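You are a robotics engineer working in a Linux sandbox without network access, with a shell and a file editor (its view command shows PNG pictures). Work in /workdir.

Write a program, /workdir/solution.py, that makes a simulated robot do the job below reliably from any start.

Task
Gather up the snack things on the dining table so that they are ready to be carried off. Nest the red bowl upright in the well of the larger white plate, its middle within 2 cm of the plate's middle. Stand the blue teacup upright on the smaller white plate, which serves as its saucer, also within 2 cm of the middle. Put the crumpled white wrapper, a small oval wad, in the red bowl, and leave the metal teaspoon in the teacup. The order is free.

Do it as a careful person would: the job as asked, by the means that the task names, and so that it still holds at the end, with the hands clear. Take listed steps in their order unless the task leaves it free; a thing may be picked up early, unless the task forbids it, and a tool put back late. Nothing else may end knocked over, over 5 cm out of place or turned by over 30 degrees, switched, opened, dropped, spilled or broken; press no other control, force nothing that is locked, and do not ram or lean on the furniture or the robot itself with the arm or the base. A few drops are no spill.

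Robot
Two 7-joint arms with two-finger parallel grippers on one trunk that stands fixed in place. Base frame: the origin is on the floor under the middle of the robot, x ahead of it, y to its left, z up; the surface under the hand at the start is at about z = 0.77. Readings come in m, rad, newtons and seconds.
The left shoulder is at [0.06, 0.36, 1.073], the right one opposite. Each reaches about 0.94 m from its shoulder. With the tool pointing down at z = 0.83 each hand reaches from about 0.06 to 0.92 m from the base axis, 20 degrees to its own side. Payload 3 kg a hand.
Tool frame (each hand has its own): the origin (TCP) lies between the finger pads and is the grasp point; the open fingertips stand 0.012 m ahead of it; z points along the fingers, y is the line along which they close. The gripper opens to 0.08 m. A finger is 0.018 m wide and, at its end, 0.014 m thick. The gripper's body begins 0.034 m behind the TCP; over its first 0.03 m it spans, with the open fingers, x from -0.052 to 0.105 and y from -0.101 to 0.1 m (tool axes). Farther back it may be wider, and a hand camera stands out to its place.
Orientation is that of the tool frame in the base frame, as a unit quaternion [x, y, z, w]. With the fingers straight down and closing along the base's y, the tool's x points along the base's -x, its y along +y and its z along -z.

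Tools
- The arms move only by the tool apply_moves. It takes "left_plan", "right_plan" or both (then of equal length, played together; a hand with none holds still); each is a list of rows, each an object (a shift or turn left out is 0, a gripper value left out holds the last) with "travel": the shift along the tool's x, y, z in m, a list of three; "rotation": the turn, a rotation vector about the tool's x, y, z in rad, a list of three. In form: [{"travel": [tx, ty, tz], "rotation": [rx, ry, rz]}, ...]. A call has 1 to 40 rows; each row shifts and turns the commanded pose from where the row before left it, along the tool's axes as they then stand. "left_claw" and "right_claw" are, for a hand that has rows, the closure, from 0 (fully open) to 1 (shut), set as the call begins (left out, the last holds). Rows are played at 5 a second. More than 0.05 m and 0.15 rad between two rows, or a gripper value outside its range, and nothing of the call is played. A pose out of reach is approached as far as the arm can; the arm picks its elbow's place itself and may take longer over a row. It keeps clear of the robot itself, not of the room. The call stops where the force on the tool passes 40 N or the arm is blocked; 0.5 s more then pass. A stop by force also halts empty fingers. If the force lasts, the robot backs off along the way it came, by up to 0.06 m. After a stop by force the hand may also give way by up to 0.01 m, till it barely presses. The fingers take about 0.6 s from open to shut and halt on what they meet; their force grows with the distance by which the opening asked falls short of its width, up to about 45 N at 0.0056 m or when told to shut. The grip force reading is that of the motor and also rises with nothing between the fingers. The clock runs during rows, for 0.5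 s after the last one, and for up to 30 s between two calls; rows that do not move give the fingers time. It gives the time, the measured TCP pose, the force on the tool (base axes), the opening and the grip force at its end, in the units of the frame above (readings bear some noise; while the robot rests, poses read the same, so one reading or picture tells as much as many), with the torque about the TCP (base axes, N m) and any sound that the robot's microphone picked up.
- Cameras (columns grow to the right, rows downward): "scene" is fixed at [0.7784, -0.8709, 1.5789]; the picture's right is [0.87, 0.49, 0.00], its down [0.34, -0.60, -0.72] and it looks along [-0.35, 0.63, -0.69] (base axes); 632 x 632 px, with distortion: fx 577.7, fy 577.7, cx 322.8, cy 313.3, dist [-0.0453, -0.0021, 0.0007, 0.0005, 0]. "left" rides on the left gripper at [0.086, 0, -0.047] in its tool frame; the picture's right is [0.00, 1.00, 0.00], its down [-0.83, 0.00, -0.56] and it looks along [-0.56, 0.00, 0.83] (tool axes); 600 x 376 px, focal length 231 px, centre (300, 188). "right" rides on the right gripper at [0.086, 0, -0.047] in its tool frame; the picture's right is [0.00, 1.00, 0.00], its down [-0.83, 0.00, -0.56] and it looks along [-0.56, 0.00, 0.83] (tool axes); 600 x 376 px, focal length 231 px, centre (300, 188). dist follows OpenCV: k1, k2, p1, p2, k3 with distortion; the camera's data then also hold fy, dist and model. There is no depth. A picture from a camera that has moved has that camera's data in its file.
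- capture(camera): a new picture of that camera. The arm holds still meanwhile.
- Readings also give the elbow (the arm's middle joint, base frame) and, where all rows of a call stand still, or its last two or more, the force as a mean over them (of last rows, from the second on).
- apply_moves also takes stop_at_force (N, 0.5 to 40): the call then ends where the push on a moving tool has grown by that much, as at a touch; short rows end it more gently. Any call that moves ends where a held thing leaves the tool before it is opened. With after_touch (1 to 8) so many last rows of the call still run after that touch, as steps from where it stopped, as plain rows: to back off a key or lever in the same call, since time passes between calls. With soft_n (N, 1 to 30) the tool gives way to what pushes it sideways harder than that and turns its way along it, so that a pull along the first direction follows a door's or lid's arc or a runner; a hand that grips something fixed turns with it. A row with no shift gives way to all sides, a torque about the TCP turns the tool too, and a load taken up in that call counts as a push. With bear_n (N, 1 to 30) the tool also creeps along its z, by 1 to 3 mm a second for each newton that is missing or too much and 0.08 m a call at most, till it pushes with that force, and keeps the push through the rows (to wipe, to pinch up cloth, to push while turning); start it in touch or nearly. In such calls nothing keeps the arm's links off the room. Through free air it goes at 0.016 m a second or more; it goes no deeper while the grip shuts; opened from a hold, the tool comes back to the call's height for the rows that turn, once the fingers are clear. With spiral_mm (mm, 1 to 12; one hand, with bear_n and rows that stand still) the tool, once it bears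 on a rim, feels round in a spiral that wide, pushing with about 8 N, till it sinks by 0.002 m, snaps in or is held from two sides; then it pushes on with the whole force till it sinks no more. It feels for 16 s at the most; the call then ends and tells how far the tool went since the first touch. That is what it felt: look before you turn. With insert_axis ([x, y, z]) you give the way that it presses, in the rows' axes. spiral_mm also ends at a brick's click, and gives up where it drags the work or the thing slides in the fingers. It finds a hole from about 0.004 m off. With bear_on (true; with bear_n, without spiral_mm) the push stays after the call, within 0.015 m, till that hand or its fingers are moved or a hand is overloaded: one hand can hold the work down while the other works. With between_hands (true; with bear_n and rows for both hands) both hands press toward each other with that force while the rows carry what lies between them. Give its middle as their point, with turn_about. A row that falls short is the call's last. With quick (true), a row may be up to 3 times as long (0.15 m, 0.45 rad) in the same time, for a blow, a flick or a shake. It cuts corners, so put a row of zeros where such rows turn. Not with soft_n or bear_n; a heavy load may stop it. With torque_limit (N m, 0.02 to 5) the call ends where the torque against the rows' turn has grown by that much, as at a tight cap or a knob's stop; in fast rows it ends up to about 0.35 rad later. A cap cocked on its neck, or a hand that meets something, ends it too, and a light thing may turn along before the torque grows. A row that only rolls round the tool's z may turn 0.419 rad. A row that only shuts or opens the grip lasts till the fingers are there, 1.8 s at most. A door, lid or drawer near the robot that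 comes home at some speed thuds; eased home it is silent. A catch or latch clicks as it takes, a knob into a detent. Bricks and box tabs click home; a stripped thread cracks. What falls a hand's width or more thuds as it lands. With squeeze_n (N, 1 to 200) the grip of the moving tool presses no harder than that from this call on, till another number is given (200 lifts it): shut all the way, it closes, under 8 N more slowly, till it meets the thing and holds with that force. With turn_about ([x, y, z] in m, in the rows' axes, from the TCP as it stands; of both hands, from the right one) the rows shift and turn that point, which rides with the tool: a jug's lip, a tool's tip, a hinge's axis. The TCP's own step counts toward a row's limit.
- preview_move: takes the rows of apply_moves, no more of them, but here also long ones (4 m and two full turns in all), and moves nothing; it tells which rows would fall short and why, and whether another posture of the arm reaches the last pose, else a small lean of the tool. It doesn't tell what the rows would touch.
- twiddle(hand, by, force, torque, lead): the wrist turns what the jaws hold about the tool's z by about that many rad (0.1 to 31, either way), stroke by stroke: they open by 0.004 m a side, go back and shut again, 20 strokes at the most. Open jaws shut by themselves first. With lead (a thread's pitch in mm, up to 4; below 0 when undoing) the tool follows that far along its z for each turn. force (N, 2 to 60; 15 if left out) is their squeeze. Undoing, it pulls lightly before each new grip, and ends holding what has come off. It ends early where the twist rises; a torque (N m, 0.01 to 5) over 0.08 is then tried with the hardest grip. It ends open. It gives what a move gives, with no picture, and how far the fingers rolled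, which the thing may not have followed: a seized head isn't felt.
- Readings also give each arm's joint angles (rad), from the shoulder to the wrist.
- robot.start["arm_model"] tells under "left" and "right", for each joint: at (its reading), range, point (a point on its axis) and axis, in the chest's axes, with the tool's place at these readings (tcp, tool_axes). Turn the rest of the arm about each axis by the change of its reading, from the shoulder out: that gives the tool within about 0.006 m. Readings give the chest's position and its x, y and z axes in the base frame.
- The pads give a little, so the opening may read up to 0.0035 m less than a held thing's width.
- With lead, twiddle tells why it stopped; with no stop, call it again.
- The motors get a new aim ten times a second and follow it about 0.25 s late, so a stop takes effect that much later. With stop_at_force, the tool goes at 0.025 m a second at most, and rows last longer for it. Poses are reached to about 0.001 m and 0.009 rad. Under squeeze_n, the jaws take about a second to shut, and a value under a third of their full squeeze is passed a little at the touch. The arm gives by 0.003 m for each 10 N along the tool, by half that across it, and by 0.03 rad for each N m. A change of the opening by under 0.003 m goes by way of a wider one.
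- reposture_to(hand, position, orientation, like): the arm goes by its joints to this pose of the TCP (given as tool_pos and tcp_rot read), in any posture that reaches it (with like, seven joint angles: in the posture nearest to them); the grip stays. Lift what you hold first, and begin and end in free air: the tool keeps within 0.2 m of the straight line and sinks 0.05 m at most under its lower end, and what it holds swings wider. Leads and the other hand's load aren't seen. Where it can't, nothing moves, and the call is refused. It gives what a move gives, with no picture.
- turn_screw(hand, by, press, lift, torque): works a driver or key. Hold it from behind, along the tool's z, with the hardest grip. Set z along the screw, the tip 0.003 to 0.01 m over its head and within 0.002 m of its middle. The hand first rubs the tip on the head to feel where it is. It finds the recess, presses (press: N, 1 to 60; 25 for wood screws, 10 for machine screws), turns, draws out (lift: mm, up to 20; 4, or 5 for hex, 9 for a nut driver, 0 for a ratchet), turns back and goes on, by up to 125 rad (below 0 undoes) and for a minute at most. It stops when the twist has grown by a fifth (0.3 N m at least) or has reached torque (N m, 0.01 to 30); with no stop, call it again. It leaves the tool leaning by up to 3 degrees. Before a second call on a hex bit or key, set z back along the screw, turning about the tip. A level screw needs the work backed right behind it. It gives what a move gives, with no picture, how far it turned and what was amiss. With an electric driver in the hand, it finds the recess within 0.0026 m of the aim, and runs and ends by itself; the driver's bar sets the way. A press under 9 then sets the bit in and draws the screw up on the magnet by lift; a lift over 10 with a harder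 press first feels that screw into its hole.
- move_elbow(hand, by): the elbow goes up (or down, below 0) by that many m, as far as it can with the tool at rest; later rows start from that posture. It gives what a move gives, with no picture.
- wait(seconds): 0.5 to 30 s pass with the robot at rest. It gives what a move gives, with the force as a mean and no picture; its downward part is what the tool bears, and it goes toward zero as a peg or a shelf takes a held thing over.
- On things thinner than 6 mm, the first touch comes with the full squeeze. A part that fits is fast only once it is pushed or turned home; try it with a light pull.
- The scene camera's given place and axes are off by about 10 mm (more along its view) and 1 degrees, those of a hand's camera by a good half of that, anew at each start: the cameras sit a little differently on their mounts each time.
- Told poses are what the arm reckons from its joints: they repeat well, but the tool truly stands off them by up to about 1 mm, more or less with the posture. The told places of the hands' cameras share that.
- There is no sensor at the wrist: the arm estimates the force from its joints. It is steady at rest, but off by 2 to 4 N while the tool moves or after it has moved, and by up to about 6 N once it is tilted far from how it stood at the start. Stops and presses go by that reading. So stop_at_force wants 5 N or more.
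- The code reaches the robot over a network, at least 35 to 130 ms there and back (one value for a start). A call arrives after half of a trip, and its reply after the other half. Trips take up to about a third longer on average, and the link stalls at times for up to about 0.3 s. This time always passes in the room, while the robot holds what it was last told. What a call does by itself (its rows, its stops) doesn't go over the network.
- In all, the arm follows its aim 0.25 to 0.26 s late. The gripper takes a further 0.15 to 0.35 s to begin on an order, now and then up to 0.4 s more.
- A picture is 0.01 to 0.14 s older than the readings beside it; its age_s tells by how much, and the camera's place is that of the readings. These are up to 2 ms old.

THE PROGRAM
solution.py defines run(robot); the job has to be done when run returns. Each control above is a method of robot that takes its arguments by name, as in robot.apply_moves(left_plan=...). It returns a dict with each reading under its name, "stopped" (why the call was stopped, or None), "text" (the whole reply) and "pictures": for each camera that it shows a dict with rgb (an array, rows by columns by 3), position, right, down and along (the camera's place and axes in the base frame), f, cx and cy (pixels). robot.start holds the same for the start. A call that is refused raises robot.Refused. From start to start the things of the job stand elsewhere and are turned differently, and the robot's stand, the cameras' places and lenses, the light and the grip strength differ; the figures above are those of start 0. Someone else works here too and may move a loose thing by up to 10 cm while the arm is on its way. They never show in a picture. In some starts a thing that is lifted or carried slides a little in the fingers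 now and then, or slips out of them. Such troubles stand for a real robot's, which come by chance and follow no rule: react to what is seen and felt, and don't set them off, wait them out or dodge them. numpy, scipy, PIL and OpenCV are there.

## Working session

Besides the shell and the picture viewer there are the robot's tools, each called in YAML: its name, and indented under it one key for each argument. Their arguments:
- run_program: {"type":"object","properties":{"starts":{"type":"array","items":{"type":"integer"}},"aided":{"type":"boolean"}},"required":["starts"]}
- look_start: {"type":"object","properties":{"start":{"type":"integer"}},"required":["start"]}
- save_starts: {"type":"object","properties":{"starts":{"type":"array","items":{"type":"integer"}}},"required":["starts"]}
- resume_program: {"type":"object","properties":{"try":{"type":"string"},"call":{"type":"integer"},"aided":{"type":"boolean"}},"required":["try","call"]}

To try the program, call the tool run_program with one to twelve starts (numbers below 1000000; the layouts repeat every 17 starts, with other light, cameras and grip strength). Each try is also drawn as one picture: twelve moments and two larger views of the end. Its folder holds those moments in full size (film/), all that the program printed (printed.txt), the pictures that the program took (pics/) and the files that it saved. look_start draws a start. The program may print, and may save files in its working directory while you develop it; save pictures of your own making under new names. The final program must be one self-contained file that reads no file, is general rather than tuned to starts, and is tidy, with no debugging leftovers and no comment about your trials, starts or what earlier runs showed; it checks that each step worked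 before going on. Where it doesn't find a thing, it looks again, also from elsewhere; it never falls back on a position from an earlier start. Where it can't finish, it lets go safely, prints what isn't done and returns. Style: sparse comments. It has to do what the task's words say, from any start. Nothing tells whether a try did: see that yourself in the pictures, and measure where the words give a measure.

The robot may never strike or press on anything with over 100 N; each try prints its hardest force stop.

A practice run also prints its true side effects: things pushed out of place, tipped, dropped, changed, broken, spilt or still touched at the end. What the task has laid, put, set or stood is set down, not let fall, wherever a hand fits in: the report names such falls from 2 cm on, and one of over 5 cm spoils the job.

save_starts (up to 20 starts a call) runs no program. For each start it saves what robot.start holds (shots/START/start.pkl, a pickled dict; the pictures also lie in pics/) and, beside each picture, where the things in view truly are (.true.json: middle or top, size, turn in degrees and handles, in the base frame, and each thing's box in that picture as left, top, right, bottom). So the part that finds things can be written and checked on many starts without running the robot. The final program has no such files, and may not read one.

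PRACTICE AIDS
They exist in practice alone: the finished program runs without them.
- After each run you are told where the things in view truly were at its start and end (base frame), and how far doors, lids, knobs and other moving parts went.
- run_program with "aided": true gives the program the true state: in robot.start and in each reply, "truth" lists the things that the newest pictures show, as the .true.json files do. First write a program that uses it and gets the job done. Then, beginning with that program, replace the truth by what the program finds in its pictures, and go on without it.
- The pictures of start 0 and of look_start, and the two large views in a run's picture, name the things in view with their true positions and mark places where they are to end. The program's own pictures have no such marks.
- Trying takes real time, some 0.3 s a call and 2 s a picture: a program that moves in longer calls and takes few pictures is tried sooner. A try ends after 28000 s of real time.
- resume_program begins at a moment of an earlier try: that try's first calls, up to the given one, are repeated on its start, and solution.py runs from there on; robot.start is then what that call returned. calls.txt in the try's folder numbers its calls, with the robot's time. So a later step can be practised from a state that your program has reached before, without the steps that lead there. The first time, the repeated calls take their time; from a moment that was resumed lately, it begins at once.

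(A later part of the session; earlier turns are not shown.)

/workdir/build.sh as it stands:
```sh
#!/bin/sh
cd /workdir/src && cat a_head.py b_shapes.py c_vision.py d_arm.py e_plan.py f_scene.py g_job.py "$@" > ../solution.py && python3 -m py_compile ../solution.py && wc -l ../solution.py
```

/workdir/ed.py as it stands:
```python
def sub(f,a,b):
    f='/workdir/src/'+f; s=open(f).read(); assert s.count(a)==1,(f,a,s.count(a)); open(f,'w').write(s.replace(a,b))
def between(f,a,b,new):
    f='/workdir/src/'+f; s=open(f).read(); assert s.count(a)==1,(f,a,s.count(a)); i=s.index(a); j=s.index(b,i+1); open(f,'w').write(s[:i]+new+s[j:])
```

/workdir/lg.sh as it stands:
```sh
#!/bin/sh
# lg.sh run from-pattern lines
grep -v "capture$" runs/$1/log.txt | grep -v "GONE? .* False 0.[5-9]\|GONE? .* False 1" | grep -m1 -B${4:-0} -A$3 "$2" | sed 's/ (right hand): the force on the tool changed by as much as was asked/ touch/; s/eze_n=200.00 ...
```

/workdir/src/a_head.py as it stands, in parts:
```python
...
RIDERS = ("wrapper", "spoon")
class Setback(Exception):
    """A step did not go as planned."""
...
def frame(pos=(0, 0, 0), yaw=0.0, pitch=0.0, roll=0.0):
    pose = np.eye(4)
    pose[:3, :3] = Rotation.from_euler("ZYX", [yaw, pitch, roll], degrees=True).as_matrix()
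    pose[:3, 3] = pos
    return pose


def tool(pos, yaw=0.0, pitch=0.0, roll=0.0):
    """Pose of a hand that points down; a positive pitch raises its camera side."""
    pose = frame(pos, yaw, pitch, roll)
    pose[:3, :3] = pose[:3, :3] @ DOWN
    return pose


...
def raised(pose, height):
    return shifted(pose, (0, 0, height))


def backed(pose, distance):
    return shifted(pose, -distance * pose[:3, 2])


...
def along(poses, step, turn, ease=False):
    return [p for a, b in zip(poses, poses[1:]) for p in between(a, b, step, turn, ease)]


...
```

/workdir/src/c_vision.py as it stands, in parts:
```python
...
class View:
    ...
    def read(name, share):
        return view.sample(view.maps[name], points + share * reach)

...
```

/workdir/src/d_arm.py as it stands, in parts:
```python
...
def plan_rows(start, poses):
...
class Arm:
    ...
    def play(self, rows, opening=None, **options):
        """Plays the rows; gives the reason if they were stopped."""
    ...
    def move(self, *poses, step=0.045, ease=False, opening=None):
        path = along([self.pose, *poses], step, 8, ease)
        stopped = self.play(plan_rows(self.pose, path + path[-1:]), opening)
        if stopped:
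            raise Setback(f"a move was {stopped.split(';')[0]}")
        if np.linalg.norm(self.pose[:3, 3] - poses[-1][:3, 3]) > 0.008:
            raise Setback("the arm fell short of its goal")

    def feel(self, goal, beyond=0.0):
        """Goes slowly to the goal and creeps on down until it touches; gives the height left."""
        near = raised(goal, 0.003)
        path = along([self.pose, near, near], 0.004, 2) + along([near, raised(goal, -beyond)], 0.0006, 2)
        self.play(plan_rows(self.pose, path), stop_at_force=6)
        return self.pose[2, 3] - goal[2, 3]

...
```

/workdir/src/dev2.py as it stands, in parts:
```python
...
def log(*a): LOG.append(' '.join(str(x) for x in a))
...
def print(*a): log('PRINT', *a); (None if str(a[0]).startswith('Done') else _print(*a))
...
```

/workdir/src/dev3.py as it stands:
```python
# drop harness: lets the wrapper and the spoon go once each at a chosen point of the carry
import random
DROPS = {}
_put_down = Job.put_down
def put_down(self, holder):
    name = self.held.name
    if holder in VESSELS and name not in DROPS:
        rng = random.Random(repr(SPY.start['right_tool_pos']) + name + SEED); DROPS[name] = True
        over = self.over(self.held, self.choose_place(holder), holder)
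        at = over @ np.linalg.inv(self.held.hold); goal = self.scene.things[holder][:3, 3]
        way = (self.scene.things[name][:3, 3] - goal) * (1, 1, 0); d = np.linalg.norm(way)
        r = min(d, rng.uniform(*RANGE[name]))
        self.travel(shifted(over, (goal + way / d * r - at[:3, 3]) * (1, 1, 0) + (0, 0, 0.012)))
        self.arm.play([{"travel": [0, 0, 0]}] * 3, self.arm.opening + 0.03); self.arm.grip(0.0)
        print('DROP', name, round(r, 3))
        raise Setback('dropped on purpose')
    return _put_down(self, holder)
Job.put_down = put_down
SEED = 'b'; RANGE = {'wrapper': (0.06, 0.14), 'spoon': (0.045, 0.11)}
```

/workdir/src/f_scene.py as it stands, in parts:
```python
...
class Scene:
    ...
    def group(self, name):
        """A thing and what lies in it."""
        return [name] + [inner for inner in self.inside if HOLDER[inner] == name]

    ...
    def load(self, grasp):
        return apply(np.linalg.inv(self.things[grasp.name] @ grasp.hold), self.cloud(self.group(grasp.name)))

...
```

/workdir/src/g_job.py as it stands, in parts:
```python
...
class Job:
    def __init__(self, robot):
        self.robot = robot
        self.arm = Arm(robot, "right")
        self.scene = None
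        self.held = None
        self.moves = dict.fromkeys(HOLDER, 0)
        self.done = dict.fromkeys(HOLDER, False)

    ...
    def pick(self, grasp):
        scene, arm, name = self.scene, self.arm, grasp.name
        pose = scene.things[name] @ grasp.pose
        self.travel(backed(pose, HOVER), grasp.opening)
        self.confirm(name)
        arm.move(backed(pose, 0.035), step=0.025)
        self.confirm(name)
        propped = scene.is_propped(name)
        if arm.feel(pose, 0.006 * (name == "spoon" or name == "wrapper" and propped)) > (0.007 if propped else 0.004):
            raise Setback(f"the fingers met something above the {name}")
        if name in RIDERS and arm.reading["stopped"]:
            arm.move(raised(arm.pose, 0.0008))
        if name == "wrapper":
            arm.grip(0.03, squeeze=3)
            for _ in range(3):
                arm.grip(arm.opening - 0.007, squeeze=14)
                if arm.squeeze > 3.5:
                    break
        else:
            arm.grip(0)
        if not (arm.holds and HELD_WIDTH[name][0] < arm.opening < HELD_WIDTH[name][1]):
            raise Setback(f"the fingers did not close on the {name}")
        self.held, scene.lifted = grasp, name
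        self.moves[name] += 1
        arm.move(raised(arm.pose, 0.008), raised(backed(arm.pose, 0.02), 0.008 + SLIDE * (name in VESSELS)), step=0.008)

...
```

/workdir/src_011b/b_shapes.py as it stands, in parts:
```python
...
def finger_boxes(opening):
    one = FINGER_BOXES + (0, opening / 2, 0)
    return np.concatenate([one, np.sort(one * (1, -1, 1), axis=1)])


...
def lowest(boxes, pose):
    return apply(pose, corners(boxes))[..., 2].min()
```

run_program:
  starts: [53,54,57,58,63,64,65,66,67]
  aided: false

```text
start 53: the program ran to its end; ended at 189 s after 135 calls; force stops 0; side effects: none; picture: runs/014_start53/film.png
truly, at the start (base frame, m): stoneware bowl middle [0.71, 0.0, 0.801], turned 0.0 degrees; dinner plate middle [0.436, -0.084, 0.782], turned 169.0 degrees; teacup middle [0.401, -0.421, 0.801], turned 90.0 degrees; dessert plate middle [0.56, -0.54, 0.78], turned 0.0 degrees; crumpled wrapper middle [0.605, -0.361, 0.785], turned 51.0 degrees; teaspoon middle [0.393, -0.303, 0.777], turned -164.0 degrees; holiday card box middle [0.814, -0.202, 0.814], turned 12.0 degrees; padded mailer middle [0.813, -0.309, 0.871], turned 25.0 degrees
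truly, at the end (base frame, m): stoneware bowl middle [0.434, -0.079, 0.806], turned 6.0 degrees; dinner plate middle [0.436, -0.084, 0.782], turned 169.0 degrees; teacup middle [0.558, -0.537, 0.806], turned 89.0 degrees; dessert plate middle [0.56, -0.54, 0.78], turned 0.0 degrees; crumpled wrapper middle [0.436, -0.085, 0.816], turned 57.0 degrees; teaspoon middle [0.589, -0.539, 0.83], turned -166.0 degrees
cup: the cup is not where it was

start 54: the program ran to its end; ended at 209 s after 153 calls; force stops 0; side effects: none; picture: runs/014_start54/film.png
truly, at the start (base frame, m): stoneware bowl middle [0.71, 0.0, 0.801], turned 0.0 degrees; dinner plate middle [0.45, 0.008, 0.782], turned 90.0 degrees; teacup middle [0.352, -0.371, 0.801], turned 90.0 degrees; dessert plate middle [0.56, -0.54, 0.78], turned 0.0 degrees; crumpled wrapper middle [0.639, -0.277, 0.785], turned -140.0 degrees; teaspoon middle [0.441, -0.27, 0.777], turned 172.0 degrees; card file box middle [0.759, -0.419, 0.812], turned 12.0 degrees; padded mailer middle [0.813, -0.309, 0.871], turned 25.0 degrees
truly, at the end (base frame, m): stoneware bowl middle [0.447, 0.013, 0.806], turned 5.0 degrees; dinner plate middle [0.45, 0.008, 0.782], turned 90.0 degrees; teacup middle [0.565, -0.54, 0.806], turned 89.0 degrees; dessert plate middle [0.56, -0.54, 0.78], turned 0.0 degrees; crumpled wrapper middle [0.448, 0.015, 0.81], turned -145.0 degrees; teaspoon middle [0.596, -0.559, 0.829], turned 164.0 degrees
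cup: the cup is not where it was

start 57: the program ran to its end; ended at 215 s after 155 calls; force stops 0; side effects: none; picture: runs/014_start57/film.png
truly, at the start (base frame, m): stoneware bowl middle [0.66, -0.05, 0.801], turned 0.0 degrees; dinner plate middle [0.362, -0.074, 0.782], turned -179.0 degrees; teacup middle [0.34, -0.488, 0.801], turned 90.0 degrees; dessert plate middle [0.51, -0.59, 0.78], turned 0.0 degrees; crumpled wrapper middle [0.568, -0.206, 0.785], turned -64.0 degrees; teaspoon middle [0.529, -0.311, 0.777], turned -166.0 degrees; glasses case middle [0.3, -0.862, 0.839], turned 19.0 degrees; holiday card box middle [0.764, -0.252, 0.814], turned 12.0 degrees; file folder middle [0.279, -0.903, 0.812], turned 12.0 degrees; padded mailer middle [0.763, -0.359, 0.871], turned 25.0 degrees; card file box middle [0.709, -0.469, 0.812], turned 12.0 degrees
truly, at the end (base frame, m): stoneware bowl middle [0.36, -0.074, 0.806], turned 1.0 degrees; dinner plate middle [0.362, -0.074, 0.782], turned -179.0 degrees; teacup middle [0.516, -0.584, 0.806], turned 67.0 degrees; dessert plate middle [0.51, -0.59, 0.78], turned 0.0 degrees; crumpled wrapper middle [0.356, -0.075, 0.811], turned -76.0 degrees; teaspoon middle [0.539, -0.58, 0.829], turned -147.0 degrees; padded mailer middle [0.763, -0.359, 0.871], turned 25.0 degrees; card file box middle [0.709, -0.469, 0.812], turned 12.0 degrees
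spoon: the spoon is not where it was

start 58: the program ran to its end; ended at 175 s after 131 calls; force stops 0; side effects: none; picture: runs/014_start58/film.png
truly, at the start (base frame, m): stoneware bowl middle [0.71, -0.05, 0.801], turned 0.0 degrees; dinner plate middle [0.465, -0.091, 0.782], turned -78.0 degrees; teacup middle [0.39, -0.488, 0.801], turned 90.0 degrees; dessert plate middle [0.56, -0.59, 0.78], turned 0.0 degrees; crumpled wrapper middle [0.6, -0.299, 0.785], turned -16.0 degrees; teaspoon middle [0.398, -0.298, 0.777], turned -167.0 degrees; glasses case middle [0.35, -0.862, 0.839], turned 19.0 degrees
truly, at the end (base frame, m): stoneware bowl middle [0.465, -0.09, 0.806], turned 2.0 degrees; dinner plate middle [0.465, -0.091, 0.782], turned -78.0 degrees; teacup middle [0.558, -0.587, 0.806], turned 95.0 degrees; dessert plate middle [0.56, -0.59, 0.78], turned 0.0 degrees; crumpled wrapper middle [0.46, -0.093, 0.812], turned -7.0 degrees; teaspoon middle [0.595, -0.589, 0.833], turned -164.0 degrees
bowl: the bowl is not where it was

start 63: the program ran to its end; ended at 184 s after 135 calls; force stops 0; side effects: none; picture: runs/014_start63/film.png
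truly, at the start (base frame, m): stoneware bowl middle [0.71, 0.0, 0.801], turned 0.0 degrees; dinner plate middle [0.48, -0.07, 0.782], turned 0.0 degrees; teacup middle [0.39, -0.438, 0.801], turned 90.0 degrees; dessert plate middle [0.56, -0.54, 0.78], turned 0.0 degrees; crumpled wrapper middle [0.574, -0.349, 0.785], turned 0.0 degrees; teaspoon middle [0.443, -0.257, 0.777], turned -19.0 degrees; holiday card box middle [0.814, -0.202, 0.814], turned 12.0 degrees; padded mailer middle [0.813, -0.309, 0.871], turned 25.0 degrees
truly, at the end (base frame, m): stoneware bowl middle [0.479, -0.073, 0.806], turned -3.0 degrees; dinner plate middle [0.48, -0.07, 0.782], turned 0.0 degrees; teacup middle [0.558, -0.535, 0.806], turned 78.0 degrees; dessert plate middle [0.56, -0.54, 0.78], turned 0.0 degrees; crumpled wrapper middle [0.478, -0.076, 0.81], turned -11.0 degrees; teaspoon middle [0.525, -0.537, 0.83], turned -15.0 degrees
bowl: the bowl is not where it was

start 64: the program ran to its end; ended at 175 s after 125 calls; force stops 0; side effects: none; picture: runs/014_start64/film.png
truly, at the start (base frame, m): stoneware bowl middle [0.71, 0.0, 0.801], turned 0.0 degrees; dinner plate middle [0.457, -0.023, 0.782], turned 23.0 degrees; teacup middle [0.363, -0.433, 0.801], turned 90.0 degrees; dessert plate middle [0.56, -0.54, 0.78], turned 0.0 degrees; crumpled wrapper middle [0.56, -0.274, 0.785], turned -171.0 degrees; teaspoon middle [0.4, -0.248, 0.777], turned 14.0 degrees; glasses case middle [0.35, -0.812, 0.839], turned 19.0 degrees
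truly, at the end (base frame, m): stoneware bowl middle [0.453, -0.018, 0.806], turned 7.0 degrees; dinner plate middle [0.457, -0.023, 0.782], turned 23.0 degrees; teacup middle [0.565, -0.535, 0.806], turned 75.0 degrees; dessert plate middle [0.56, -0.54, 0.78], turned 0.0 degrees; crumpled wrapper middle [0.454, -0.016, 0.81], turned -180.0 degrees; teaspoon middle [0.53, -0.555, 0.831], turned 15.0 degrees

start 65: the program ran to its end; ended at 204 s after 155 calls; force stops 0; side effects: none; picture: runs/014_start65/film.png
truly, at the start (base frame, m): stoneware bowl middle [0.66, 0.0, 0.801], turned 0.0 degrees; dinner plate middle [0.43, -0.07, 0.782], turned 0.0 degrees; teacup middle [0.34, -0.438, 0.801], turned 90.0 degrees; dessert plate middle [0.51, -0.54, 0.78], turned 0.0 degrees; crumpled wrapper middle [0.403, -0.315, 0.785], turned -153.0 degrees; teaspoon middle [0.334, -0.23, 0.777], turned 1.0 degrees; glasses case middle [0.3, -0.812, 0.839], turned 19.0 degrees; file folder middle [0.279, -0.853, 0.812], turned 12.0 degrees; file folder middle [0.29, -0.883, 0.801], turned 4.0 degrees; card file box middle [0.709, -0.419, 0.812], turned 12.0 degrees
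truly, at the end (base frame, m): stoneware bowl middle [0.431, -0.071, 0.806], turned 0.0 degrees; dinner plate middle [0.43, -0.07, 0.782], turned 0.0 degrees; teacup middle [0.515, -0.533, 0.806], turned 77.0 degrees; dessert plate middle [0.51, -0.54, 0.78], turned 0.0 degrees; crumpled wrapper middle [0.431, -0.069, 0.81], turned -151.0 degrees; teaspoon middle [0.48, -0.545, 0.829], turned -4.0 degrees; padded mailer middle [0.763, -0.309, 0.871], turned 25.0 degrees; card file box middle [0.709, -0.419, 0.812], turned 12.0 degrees
spoon: a move was stopped in row 1 (right hand): the held thing left the tool
spoon: the spoon is not where it was

start 66: the program ran to its end; ended at 190 s after 134 calls; force stops 0; side effects: none; picture: runs/014_start66/film.png
truly, at the start (base frame, m): stoneware bowl middle [0.71, 0.0, 0.801], turned 0.0 degrees; dinner plate middle [0.478, -0.03, 0.782], turned -179.0 degrees; teacup middle [0.398, -0.353, 0.801], turned 90.0 degrees; dessert plate middle [0.56, -0.54, 0.78], turned 0.0 degrees; crumpled wrapper middle [0.529, -0.379, 0.785], turned -158.0 degrees; teaspoon middle [0.527, -0.252, 0.777], turned -166.0 degrees
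truly, at the end (base frame, m): stoneware bowl middle [0.476, -0.024, 0.806], turned 5.0 degrees; dinner plate middle [0.478, -0.03, 0.782], turned -179.0 degrees; teacup middle [0.557, -0.533, 0.806], turned 88.0 degrees; dessert plate middle [0.56, -0.54, 0.78], turned 0.0 degrees; crumpled wrapper middle [0.475, -0.021, 0.81], turned -149.0 degrees; teaspoon middle [0.581, -0.566, 0.829], turned 134.0 degrees
cup: the cup is not where it was

start 67: the program ran to its end; ended at 172 s after 126 calls; force stops 1, the hardest at 40 N; side effects: none; picture: runs/014_start67/film.png
truly, at the start (base frame, m): stoneware bowl middle [0.71, 0.0, 0.801], turned 0.0 degrees; dinner plate middle [0.48, -0.07, 0.782], turned 0.0 degrees; teacup middle [0.408, -0.435, 0.801], turned 90.0 degrees; dessert plate middle [0.56, -0.54, 0.78], turned 0.0 degrees; crumpled wrapper middle [0.56, -0.344, 0.785], turned 54.0 degrees; teaspoon middle [0.403, -0.284, 0.777], turned -101.0 degrees; card file box middle [0.759, -0.419, 0.812], turned 12.0 degrees; padded mailer middle [0.813, -0.309, 0.871], turned 25.0 degrees
truly, at the end (base frame, m): stoneware bowl middle [0.474, -0.063, 0.806], turned 11.0 degrees; dinner plate middle [0.48, -0.07, 0.782], turned 0.0 degrees; teacup middle [0.556, -0.537, 0.806], turned 92.0 degrees; dessert plate middle [0.56, -0.54, 0.78], turned 0.0 degrees; crumpled wrapper middle [0.477, -0.066, 0.812], turned 66.0 degrees; teaspoon middle [0.566, -0.517, 0.83], turned -105.0 degrees
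```

View /workdir/runs/014_start67/film.png

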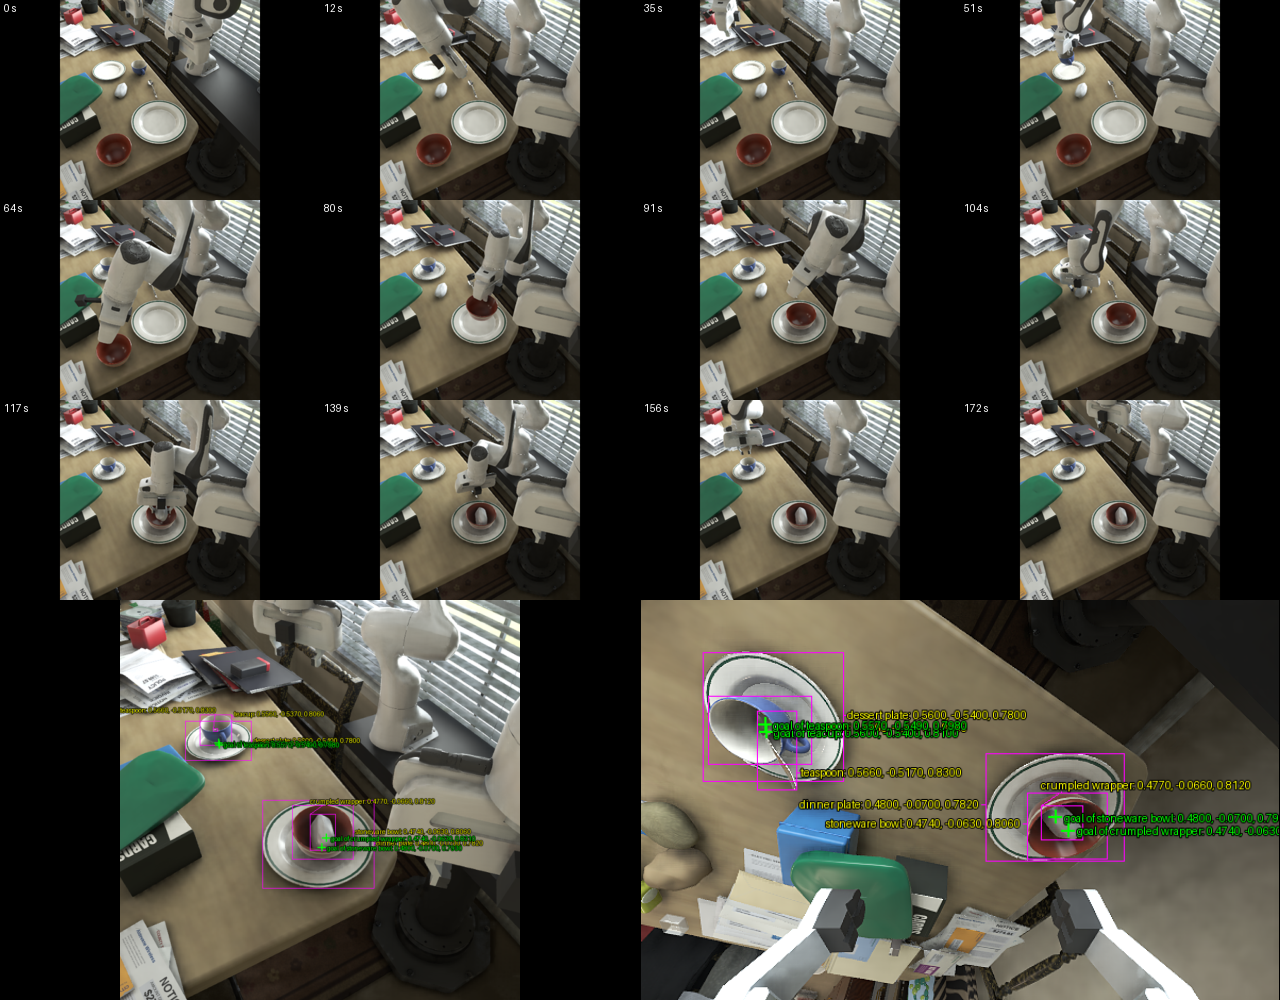

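```bash
cd /workdir; cp solution.py ok_014.py; cp -r src src_014; ls runs/014_start67; grep -n "stopped\|force on" runs/014_start67/log.txt | cut -c1-230; echo; ./lg.sh 014_start65 "left the tool" 30 8
```

```text
calls.txt
film
film.png
log.pkl
log.txt
pics
printed.txt
solution.py
44:35 54.4 r 26 force=6.00 [0.5301, -0.5739, 0.8259] w 0.0046 24.1 F [0.0, 0.3, -1.8]  stopped in row 15 (right hand): the force on the tool changed by as much as was asked  
80:57 85.1 r 27 force=6.00 [0.426, -0.0994, 0.8255] w 0.004 24.2 F [-2.1, -1.4, -3.6]  stopped in row 24 (right hand): the force on the tool changed by as much as was asked  
110:74 109.2 r 3 eze_n=14.00 _claw=0.38 [0.5588, -0.3445, 0.7836] w 0.0512 4.3 F [-1.0, -0.4, -0.4]  stopped in row 3 (right hand): the held thing left the tool; the commanded pose is no  
148:97 136.5 r 25 force=6.00 [0.4073, -0.2541, 0.784] w 0.0298 0.0 F [-0.7, -0.3, 0.4]  stopped in row 16 (right hand): the force on the tool passed its limit at 40 N (the r  

   GRASP spoon cup True ([-0.032, 0.0, 0.013, 0.0, 10.0, 0.0], 0.5, [0.3, -0.23, 0.78, 1.52, 10.0, 0.0]) 0.2s
93 129.2 r 6 _claw=0.62 [0.3157, -0.2316, 0.8668] w 0.0298 0.1 F [-1.4, 0.5, 0.7]    
95 130.5 r 3  [0.3069, -0.2313, 0.8183] w 0.0298 0.0 F [-2.2, -0.7, -0.5]    
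97 134.6 r 26 force=6.00 [0.3021, -0.231, 0.7838] w 0.0298 0.0 F [-1.1, -0.3, 1.0]  row 17 touch  
98 135.5 r 2  [0.302, -0.2308, 0.7846] w 0.0298 0.0 F [-1.6, 0.0, 0.9]    
99 137.1 r 3 _claw=1.00 [0.3021, -0.2308, 0.7846] w 0.0069 26.4 F [-1.5, -0.3, 0.8]    
100 138.8 r 6  [0.3057, -0.2314, 0.8124] w 0.0 20.6 F [-0.7, -1.2, -0.6]    
   PLACE cup [0.457, -0.544, 0.862, -0.0, 50.0, 0.0] 0.0s
103 139.9 r 16  [0.3057, -0.2313, 0.8123] w 0.0 20.8 F [-1.6, -1.2, -0.7]  row 1 (right hand): the held thing left the tool; the commanded pose is no  
PRINT spoon: a move was row 1 (right hand): the held thing left the tool
104 141.4 r 3 _claw=0.78 [0.3057, -0.2312, 0.8123] w 0.0181 0.0 F [-1.5, -1.0, -0.4]    
105 143.6 r 8  [0.3141, -0.2316, 0.8913] w 0.0181 0.0 F [-0.7, -0.9, 1.1]    
107 145.4 r 3 _claw=0.00 [0.3447, -0.2305, 0.9656] w 0.0798 0.1 F [-1.5, -1.2, -0.2]    
   FIND spoon 1 True ['0.61/1.0', '0.20/1.0', '0.20/1.0', '0.19/1.0', '0.60/1.0'] [ 0.332 -0.231  0.77 ] 1 0  0.7s
   PLACED? spoon False 360.9
   GRASP spoon cup True ([-0.032, 0.0, 0.013, 0.0, 10.0, 0.0], 0.5, [0.3, -0.23, 0.78, 1.05, 10.0, 0.0]) 0.2s
110 148.4 r 4 _claw=0.62 [0.3144, -0.2313, 0.8669] w 0.0298 0.1 F [-0.7, -0.9, 1.2]    
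112 149.9 r 4  [0.306, -0.2315, 0.8176] w 0.0298 0.1 F [0.2, -1.6, 0.1]    
   GONE? spoon True 0.02/1.00 shift 4.2  z 0.878
PRINT spoon: the spoon is not where it was
114 152.2 r 8  [0.3144, -0.2322, 0.8968] w 0.0298 0.0 F [-0.6, -0.5, -1.2]    
116 154.0 r 3 _claw=0.00 [0.3386, -0.2315, 0.9654] w 0.0798 0.0 F [-1.4, -1.5, 0.6]    
   FIND spoon 1 True ['0.70/1.0', '0.22/1.0', '0.23/1.0', '0.20/1.0', '0.02/1.0'] [ 0.39  -0.285  0.77 ] -7 0  0.7s
119 157.4 r 10 _claw=0.00 [0.371, -0.3221, 0.9798] w 0.0798 0.0 F [-1.6, 0.3, 0.4]    
   FIND spoon 2 True ['0.70/2.0', '0.70/2.0', '0.19/1.7', '0.32/1.4', '0.70/2.0'] [ 0.39  -0.285  0.77 ] -7 0  1.3s
   PLACED? spoon False 286.0
   GRASP spoon cup True ([-0.03, 0.0, 0.012, 0.0, 0.0, 0.0], 0.5, [0.36, -0.28, 0.78, -6.86, 0.0, 0.0]) 0.2s
122 162.1 r 11 _claw=0.62 [0.3604, -0.2817, 0.8662] w 0.0304 0.1 F [0.7, -1.5, 0.2]    
124 163.3 r 3  [0.3613, -0.2819, 0.8172] w 0.0304 0.1 F [-0.9, -0.1, 0.0]    
126 167.5 r 26 force=6.00 [0.3601, -0.2818, 0.7822] w 0.0304 0.5 F [-0.5, 0.7, 0.2]  row 17 touch  
127 168.5 r 2  [0.3601, -0.2817, 0.7832] w 0.0304 0.0 F [0.1, 0.1, -1.0]    
128 170.0 r 3 _claw=1.00 [0.3601, -0.2817, 0.7832] w 0.0067 26.1 F [0.2, -0.2, -1.0]    
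129 171.8 r 6  [0.36, -0.282, 0.8115] w 0.0067 26.1 F [-0.7, -0.2, -1.2]    
   PLACE cup [0.458, -0.544, 0.86, 0.0, 40.0, 0.0] 0.0s
132 175.4 r 14  [0.4861, -0.492, 0.9518] w 0.0067 26.3 F [-2.0, -0.5, -0.1]    
134 177.1 r 5  [0.4578, -0.5442, 0.9425] w 0.0067 26.4 F [-2.1, -0.6, -0.1]    
136 183.2 r 27 force=6.00 [0.4582, -0.5445, 0.8597] w 0.0067 26.6 F [-3.7, -2.1, 0.3]    
138 184.9 r 3 _claw=0.69 [0.4583, -0.5446, 0.8597] w 0.0248 0.0 F [-3.4, -1.7, 0.6]    
139 186.6 r 6  [0.4969, -0.5436, 0.9065] w 0.0248 0.0 F [-2.4, -0.8, 0.0]    
```

```bash
cd /workdir; python3 - <<'E'
import pickle,glob
for d in sorted(glob.glob('runs/01[0-4]_*')):
    try: st,log=pickle.load(open(d+'/log.pkl','rb'))
    except Exception as e: continue
    for i,(k,kw,r) in enumerate(log):
        if k=='apply_moves' and r['stopped'] and 'limit' in r['stopped']:
            print(d[5:],i+1,r['right_tool_pos'],r['right_tcp_rot'],r['right_gripper_width'],r['stopped'][:330])
E
sed -n 95,100p runs/014_start67/calls.txt | cut -c1-300
```

```text
010_start4 97 [0.366, -0.2879, 0.7823] [-0.024, 1.0, 0.003, 0.001] 0.0304 stopped in row 13 (right hand): the force on the tool passed its limit at 40 N (the readings are from after the stop); the commanded pose is now the measured one
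012_start17 127 [0.5381, -0.3723, 0.7888] [0.011, 0.996, -0.005, 0.09] 0.0502 stopped in row 1 (right hand): the force on the tool passed its limit at 40 N (the readings are from after the stop); the commanded pose is now the measured one
012_start17 229 [0.3149, -0.3326, 0.7848] [0.382, 0.908, 0.067, -0.16] 0.0304 stopped in row 17 (right hand): the force on the tool passed its limit at 40 N (the readings are from after the stop); the commanded pose is now the measured one
014_start67 97 [0.4073, -0.2541, 0.784] [-0.631, 0.765, -0.081, -0.101] 0.0298 stopped in row 16 (right hand): the force on the tool passed its limit at 40 N (the readings are from after the stop); the commanded pose is now the measured one
95 132.6 s apply_moves
96 132.6 s capture
97 136.5 s apply_moves
98 137.5 s apply_moves
99 139.0 s apply_moves
100 140.8 s apply_moves
```

```bash
cd /workdir; cat > src/dev5.py <<'E'

# experiment: how hard the fingertips meet the table
def run(robot):
    arm = Arm(robot, 'right'); rng = np.random.default_rng(int(robot.start['right_tool_pos'][2] * 1e4))
    arm.move(tool((0.40, -0.23, 0.86)), opening=0.03)
    out = {}
    for i in range(72):
        step = (0.0006, 0.0003, 0.0012)[i % 3]
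        pose = tool((rng.uniform(0.34, 0.42), rng.uniform(-0.25, -0.22), 0), rng.uniform(-60, 60), rng.choice([0, 10, 20]))
        pose = raised(pose, 0.77 - lowest(finger_boxes(0.03), pose))
        near = raised(pose, 0.003 + rng.uniform(-0.001, 0.001))
        arm.move(raised(arm.pose, 0.015), backed(pose, 0.02))
        path = along([arm.pose, near, near], 0.004, 2) + along([near, raised(pose, -0.005)], step, 2)
        why = arm.play(plan_rows(arm.pose, path), stop_at_force=6) or 'none'
        out.setdefault(step, []).append(('L' if 'limit' in why else '.' if 'asked' in why else '?') + '%.1f' % (1000 * (arm.pose[2, 3] - pose[2, 3])))
    for k, v in out.items(): print(k, ' '.join(v))
E
./build.sh dev5.py
```

```text
1440 ../solution.py
```

run_program:
  starts: [15,32]
  aided: true

```text
start 15: the program ran to its end; ended at 410 s after 145 calls; force stops 11, the hardest at 40 N; side effects: none; picture: runs/015_start15/film.png
truly, at the start (base frame, m): stoneware bowl middle [0.71, 0.0, 0.801], turned 0.0 degrees; dinner plate middle [0.478, -0.03, 0.782], turned -179.0 degrees; teacup middle [0.398, -0.353, 0.801], turned 90.0 degrees; dessert plate middle [0.56, -0.54, 0.78], turned 0.0 degrees; crumpled wrapper middle [0.529, -0.379, 0.785], turned -158.0 degrees; teaspoon middle [0.527, -0.252, 0.777], turned -166.0 degrees; card file box middle [0.759, -0.419, 0.812], turned 12.0 degrees
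truly, at the end (base frame, m): stoneware bowl middle [0.71, 0.0, 0.801], turned 0.0 degrees; dinner plate middle [0.478, -0.03, 0.782], turned -179.0 degrees; teacup middle [0.351, -0.39, 0.801], turned 109.0 degrees; dessert plate middle [0.56, -0.54, 0.78], turned 0.0 degrees; crumpled wrapper middle [0.529, -0.379, 0.785], turned -158.0 degrees; teaspoon middle [0.527, -0.252, 0.777], turned -166.0 degrees; card file box middle [0.759, -0.419, 0.812], turned 12.0 degrees; padded mailer middle [0.813, -0.309, 0.871], turned 25.0 degrees; holiday card box middle [0.814, -0.202, 0.814], turned 12.0 degrees
0.0006 .0.2 .0.2 .0.2 .0.2 .0.3 .0.1 .0.4 .0.4 .0.4 .0.2 .0.1 L0.3 .0.1 .0.3 .0.4 .0.6 .0.3 .0.4 .0.3 .0.4 .0.2 .0.4 .0.0 .0.1
0.0003 .15.1 .0.2 .0.4 .0.9 .0.3 .0.2 .0.1 .0.4 .0.3 .0.4 .0.1 .0.3 .0.3 L0.1 L0.4 L0.3 .0.1 .0.3 L1.4 .0.4 .0.5 .0.3 .0.6 .0.4
0.0012 L0.3 .0.2 .0.6 L0.2 L0.2 .0.2 .0.3 .0.4 .0.4 L0.4 .0.4 L0.2 .0.4 .0.2 .0.4 .0.4 .0.4 .0.4 .0.5 .0.1 L0.1 .0.3 .0.3 .0.5

start 32: the program ran to its end; ended at 412 s after 145 calls; force stops 8, the hardest at 40 N; side effects: none; picture: runs/015_start32/film.png
truly, at the start (base frame, m): stoneware bowl middle [0.71, 0.0, 0.801], turned 0.0 degrees; dinner plate middle [0.478, -0.03, 0.782], turned -179.0 degrees; teacup middle [0.398, -0.353, 0.801], turned 90.0 degrees; dessert plate middle [0.56, -0.54, 0.78], turned 0.0 degrees; crumpled wrapper middle [0.529, -0.379, 0.785], turned -158.0 degrees; teaspoon middle [0.527, -0.252, 0.777], turned -166.0 degrees; card file box middle [0.759, -0.419, 0.812], turned 12.0 degrees; padded mailer middle [0.813, -0.309, 0.871], turned 25.0 degrees; glasses case middle [0.35, -0.812, 0.839], turned 19.0 degrees
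truly, at the end (base frame, m): stoneware bowl middle [0.71, 0.0, 0.801], turned 0.0 degrees; dinner plate middle [0.478, -0.03, 0.782], turned -179.0 degrees; teacup middle [0.389, -0.393, 0.801], turned 107.0 degrees; dessert plate middle [0.56, -0.54, 0.78], turned 0.0 degrees; crumpled wrapper middle [0.529, -0.379, 0.785], turned -158.0 degrees; teaspoon middle [0.527, -0.252, 0.777], turned -166.0 degrees; card file box middle [0.759, -0.419, 0.812], turned 12.0 degrees; padded mailer middle [0.813, -0.309, 0.871], turned 25.0 degrees; holiday card box middle [0.814, -0.202, 0.814], turned 12.0 degrees
0.0006 .18.5 .15.6 .0.1 L0.2 L0.1 .0.2 .0.2 .0.2 .0.2 .-0.1 .0.3 .0.1 .0.2 .0.3 .0.1 .0.3 .0.3 .0.3 .0.2 .0.6 L0.5 .0.1 .0.1 .0.1
0.0003 .0.3 .0.0 L0.2 .0.1 .17.0 .15.6 .0.5 .0.0 .0.1 .0.2 .0.5 .0.1 .0.3 .0.2 .0.2 .0.1 L0.5 .0.2 .0.1 .0.3 .0.4 L0.2 .0.4 .0.4
0.0012 .0.2 .14.9 .0.4 .0.1 .0.2 .0.1 .0.3 .0.2 L0.1 .0.1 .0.2 .0.1 .-0.1 .0.1 .0.3 .0.2 .0.3 .8.2 .0.3 L0.2 .0.2 .0.2 .0.2 .0.1
```

```bash
cd /workdir; ls runs/015_start15 runs/015_start15/pics | head -20; python3 - <<'E'
import pickle,numpy as np,json,glob
for s in (15,32):
    j=json.load(open(sorted(glob.glob(f'runs/015_start{s}/pics/*right.json'))[0])) if glob.glob(f'runs/015_start{s}/pics/*right.json') else None
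    try: z=pickle.load(open(f'shots/{s}/start.pkl','rb'))['right_tool_pos'][2]
    except Exception as e: print(e, j); continue
    rng=np.random.default_rng(int(z*1e4))
    rows={float(l.split()[0]):l.split()[1:] for l in open(f'runs/015_start{s}/printed.txt') if l.startswith('0.00')}
    res=[]
    for i in range(72):
        step=(0.0006,0.0003,0.0012)[i%3]
        x,y,yaw,p=rng.uniform(0.34,0.42),rng.uniform(-0.25,-0.22),rng.uniform(-60,60),rng.choice([0,10,20]); n=rng.uniform(-0.001,0.001)
        res.append((p,rows[step][i//3][0],round(x,3),round(y,3),round(yaw),round(n*1e3,1)))
    for p in (0,10,20): print(s,p,sum(r[0]==p for r in res),[r[2:] for r in res if r[0]==p and r[1]=='L'])
E
```

```text
runs/015_start15:
calls.txt
film
film.png
pics
printed.txt
solution.py

runs/015_start15/pics:
000_left.json
000_left.png
000_right.json
000_right.png
000_scene.json
000_scene.png
15 0 30 [(0.371, -0.247, 53, 0.8), (0.395, -0.234, 25, 0.9)]
15 10 20 [(0.389, -0.245, 45, 0.0), (0.368, -0.239, -10, -0.9), (0.407, -0.243, -26, 0.7), (0.34, -0.233, -58, -0.6), (0.346, -0.245, -51, -0.0), (0.364, -0.227, -25, 0.8)]
15 20 22 [(0.41, -0.248, 60, -0.4), (0.35, -0.226, 21, -0.6), (0.349, -0.237, -24, 0.9)]
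[Errno 2] No such file or directory: 'shots/32/start.pkl' {'position': [0.3956, -0.4854, 1.1217], 'right': [-0.0005, 1.0, 0.0001], 'down': [0.8271, 0.0003, 0.5621], 'along': [0.5621, 0.0004, -0.8271], 'f': 231.0, 'cx': 300.0, 'cy': 188.0, 'age_s': 0.017}
```

```bash
cd /workdir; python3 - <<'E'
import pickle,glob,re,numpy as np
import importlib.util
spec=importlib.util.spec_from_file_location('S','ok_014.py'); S=importlib.util.module_from_spec(spec); spec.loader.exec_module(S)
from scipy.spatial.transform import Rotation
D=[]
for d in sorted(glob.glob('runs/01[0124]_*')):
    try: st,log=pickle.load(open(d+'/log.pkl','rb'))
    except Exception as e: continue
    t=float(re.search(r'SURVEY (\S+)',open(d+'/log.txt').read()).group(1)); o=[]
    for i,(k,kw,r) in enumerate(log):
        if k=='apply_moves' and r['stopped'] and 'force' in r['stopped'] and 0.02<r['right_gripper_width']<0.032 and r['right_grasp_force']<1.5:
            p=S.frame(r['right_tool_pos']); p[:3,:3]=Rotation.from_quat(r['right_tcp_rot']).as_matrix()
            z=S.lowest(S.finger_boxes(r['right_gripper_width']),p)
            if z<0.773: o.append(round((z-0.77)*1e3,1)); D.append((z-t)*1e3)
    print(d[5:],round((t-0.77)*1e3,1),o,end=' | ')
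print(); print(np.percentile(D,[0,5,25,50,75,95,100]).round(1))
E
```

```text
010_start2 0.5 [np.float64(1.1)] | 010_start3 -0.6 [] | 010_start4 -0.8 [np.float64(0.1)] | 010_start6 0.0 [] | 011_start12 -0.3 [np.float64(0.3)] | 011_start13 0.7 [np.float64(0.6)] | 011_start14 -0.3 [np.float64(0.2)] | 011_start16 -0.1 [np.float64(0.0)] | 011_start2 0.6 [np.float64(1.0)] | 011_start3 -1.3 [np.float64(-0.1)] | 011_start6 0.4 [np.float64(0.1), np.float64(0.5)] | 011_start7 0.5 [np.float64(0.2)] | 012_start17 0.0 [np.float64(0.4), np.float64(0.2)] | 012_start18 0.4 [np.float64(0.6)] | 012_start21 -0.2 [np.float64(0.2)] | 012_start22 -0.1 [np.float64(0.3)] | 012_start25 0.4 [np.float64(0.2), np.float64(0.3)] | 012_start26 0.3 [np.float64(0.2), np.float64(0.1), np.float64(0.3)] | 012_start27 0.5 [np.float64(0.5)] | 012_start28 -0.1 [np.float64(0.5), np.float64(0.3)] | 014_start53 -0.7 [np.float64(0.2)] | 014_start54 -0.4 [np.float64(0.2)] | 014_start57 0.0 [np.float64(0.4)] | 014_start58 0.0 [np.float64(0.5)] | 014_start63 -0.6 [np.float64(0.1)] | 014_start64 -0.1 [np.float64(0.1)] | 014_start65 -0.2 [np.float64(0.3), np.float64(0.1)] | 014_start66 -0.6 [np.float64(-0.1)] | 014_start67 -1.0 [np.float64(-0.0)] | 
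[-0.3 -0.2  0.   0.4  0.6  0.9  1.2]
```

```bash
cd /workdir; python3 - <<'E'
from ed import *
sub('g_job.py','''        if arm.feel(pose, 0.006 * (name == "spoon" or name == "wrapper" and propped)) > (0.007 if propped else 0.004):
''','''        by_touch = name in RIDERS and (propped or name in self.missed)
        if arm.feel(pose, 0.006 if by_touch else -0.0013 * (name == "spoon")) > (0.007 if propped else 0.004):
''')
sub('g_job.py','''            raise Setback(f"the fingers did not close on the {name}")
''','''            self.missed.add(name)
            raise Setback(f"the fingers did not close on the {name}")
''')
sub('g_job.py','''        self.held = None
        self.moves''','''        self.held = None
        self.missed = set()
        self.moves''')
E
./build.sh dev2.py dev3.py
```

```text
1518 ../solution.py
```

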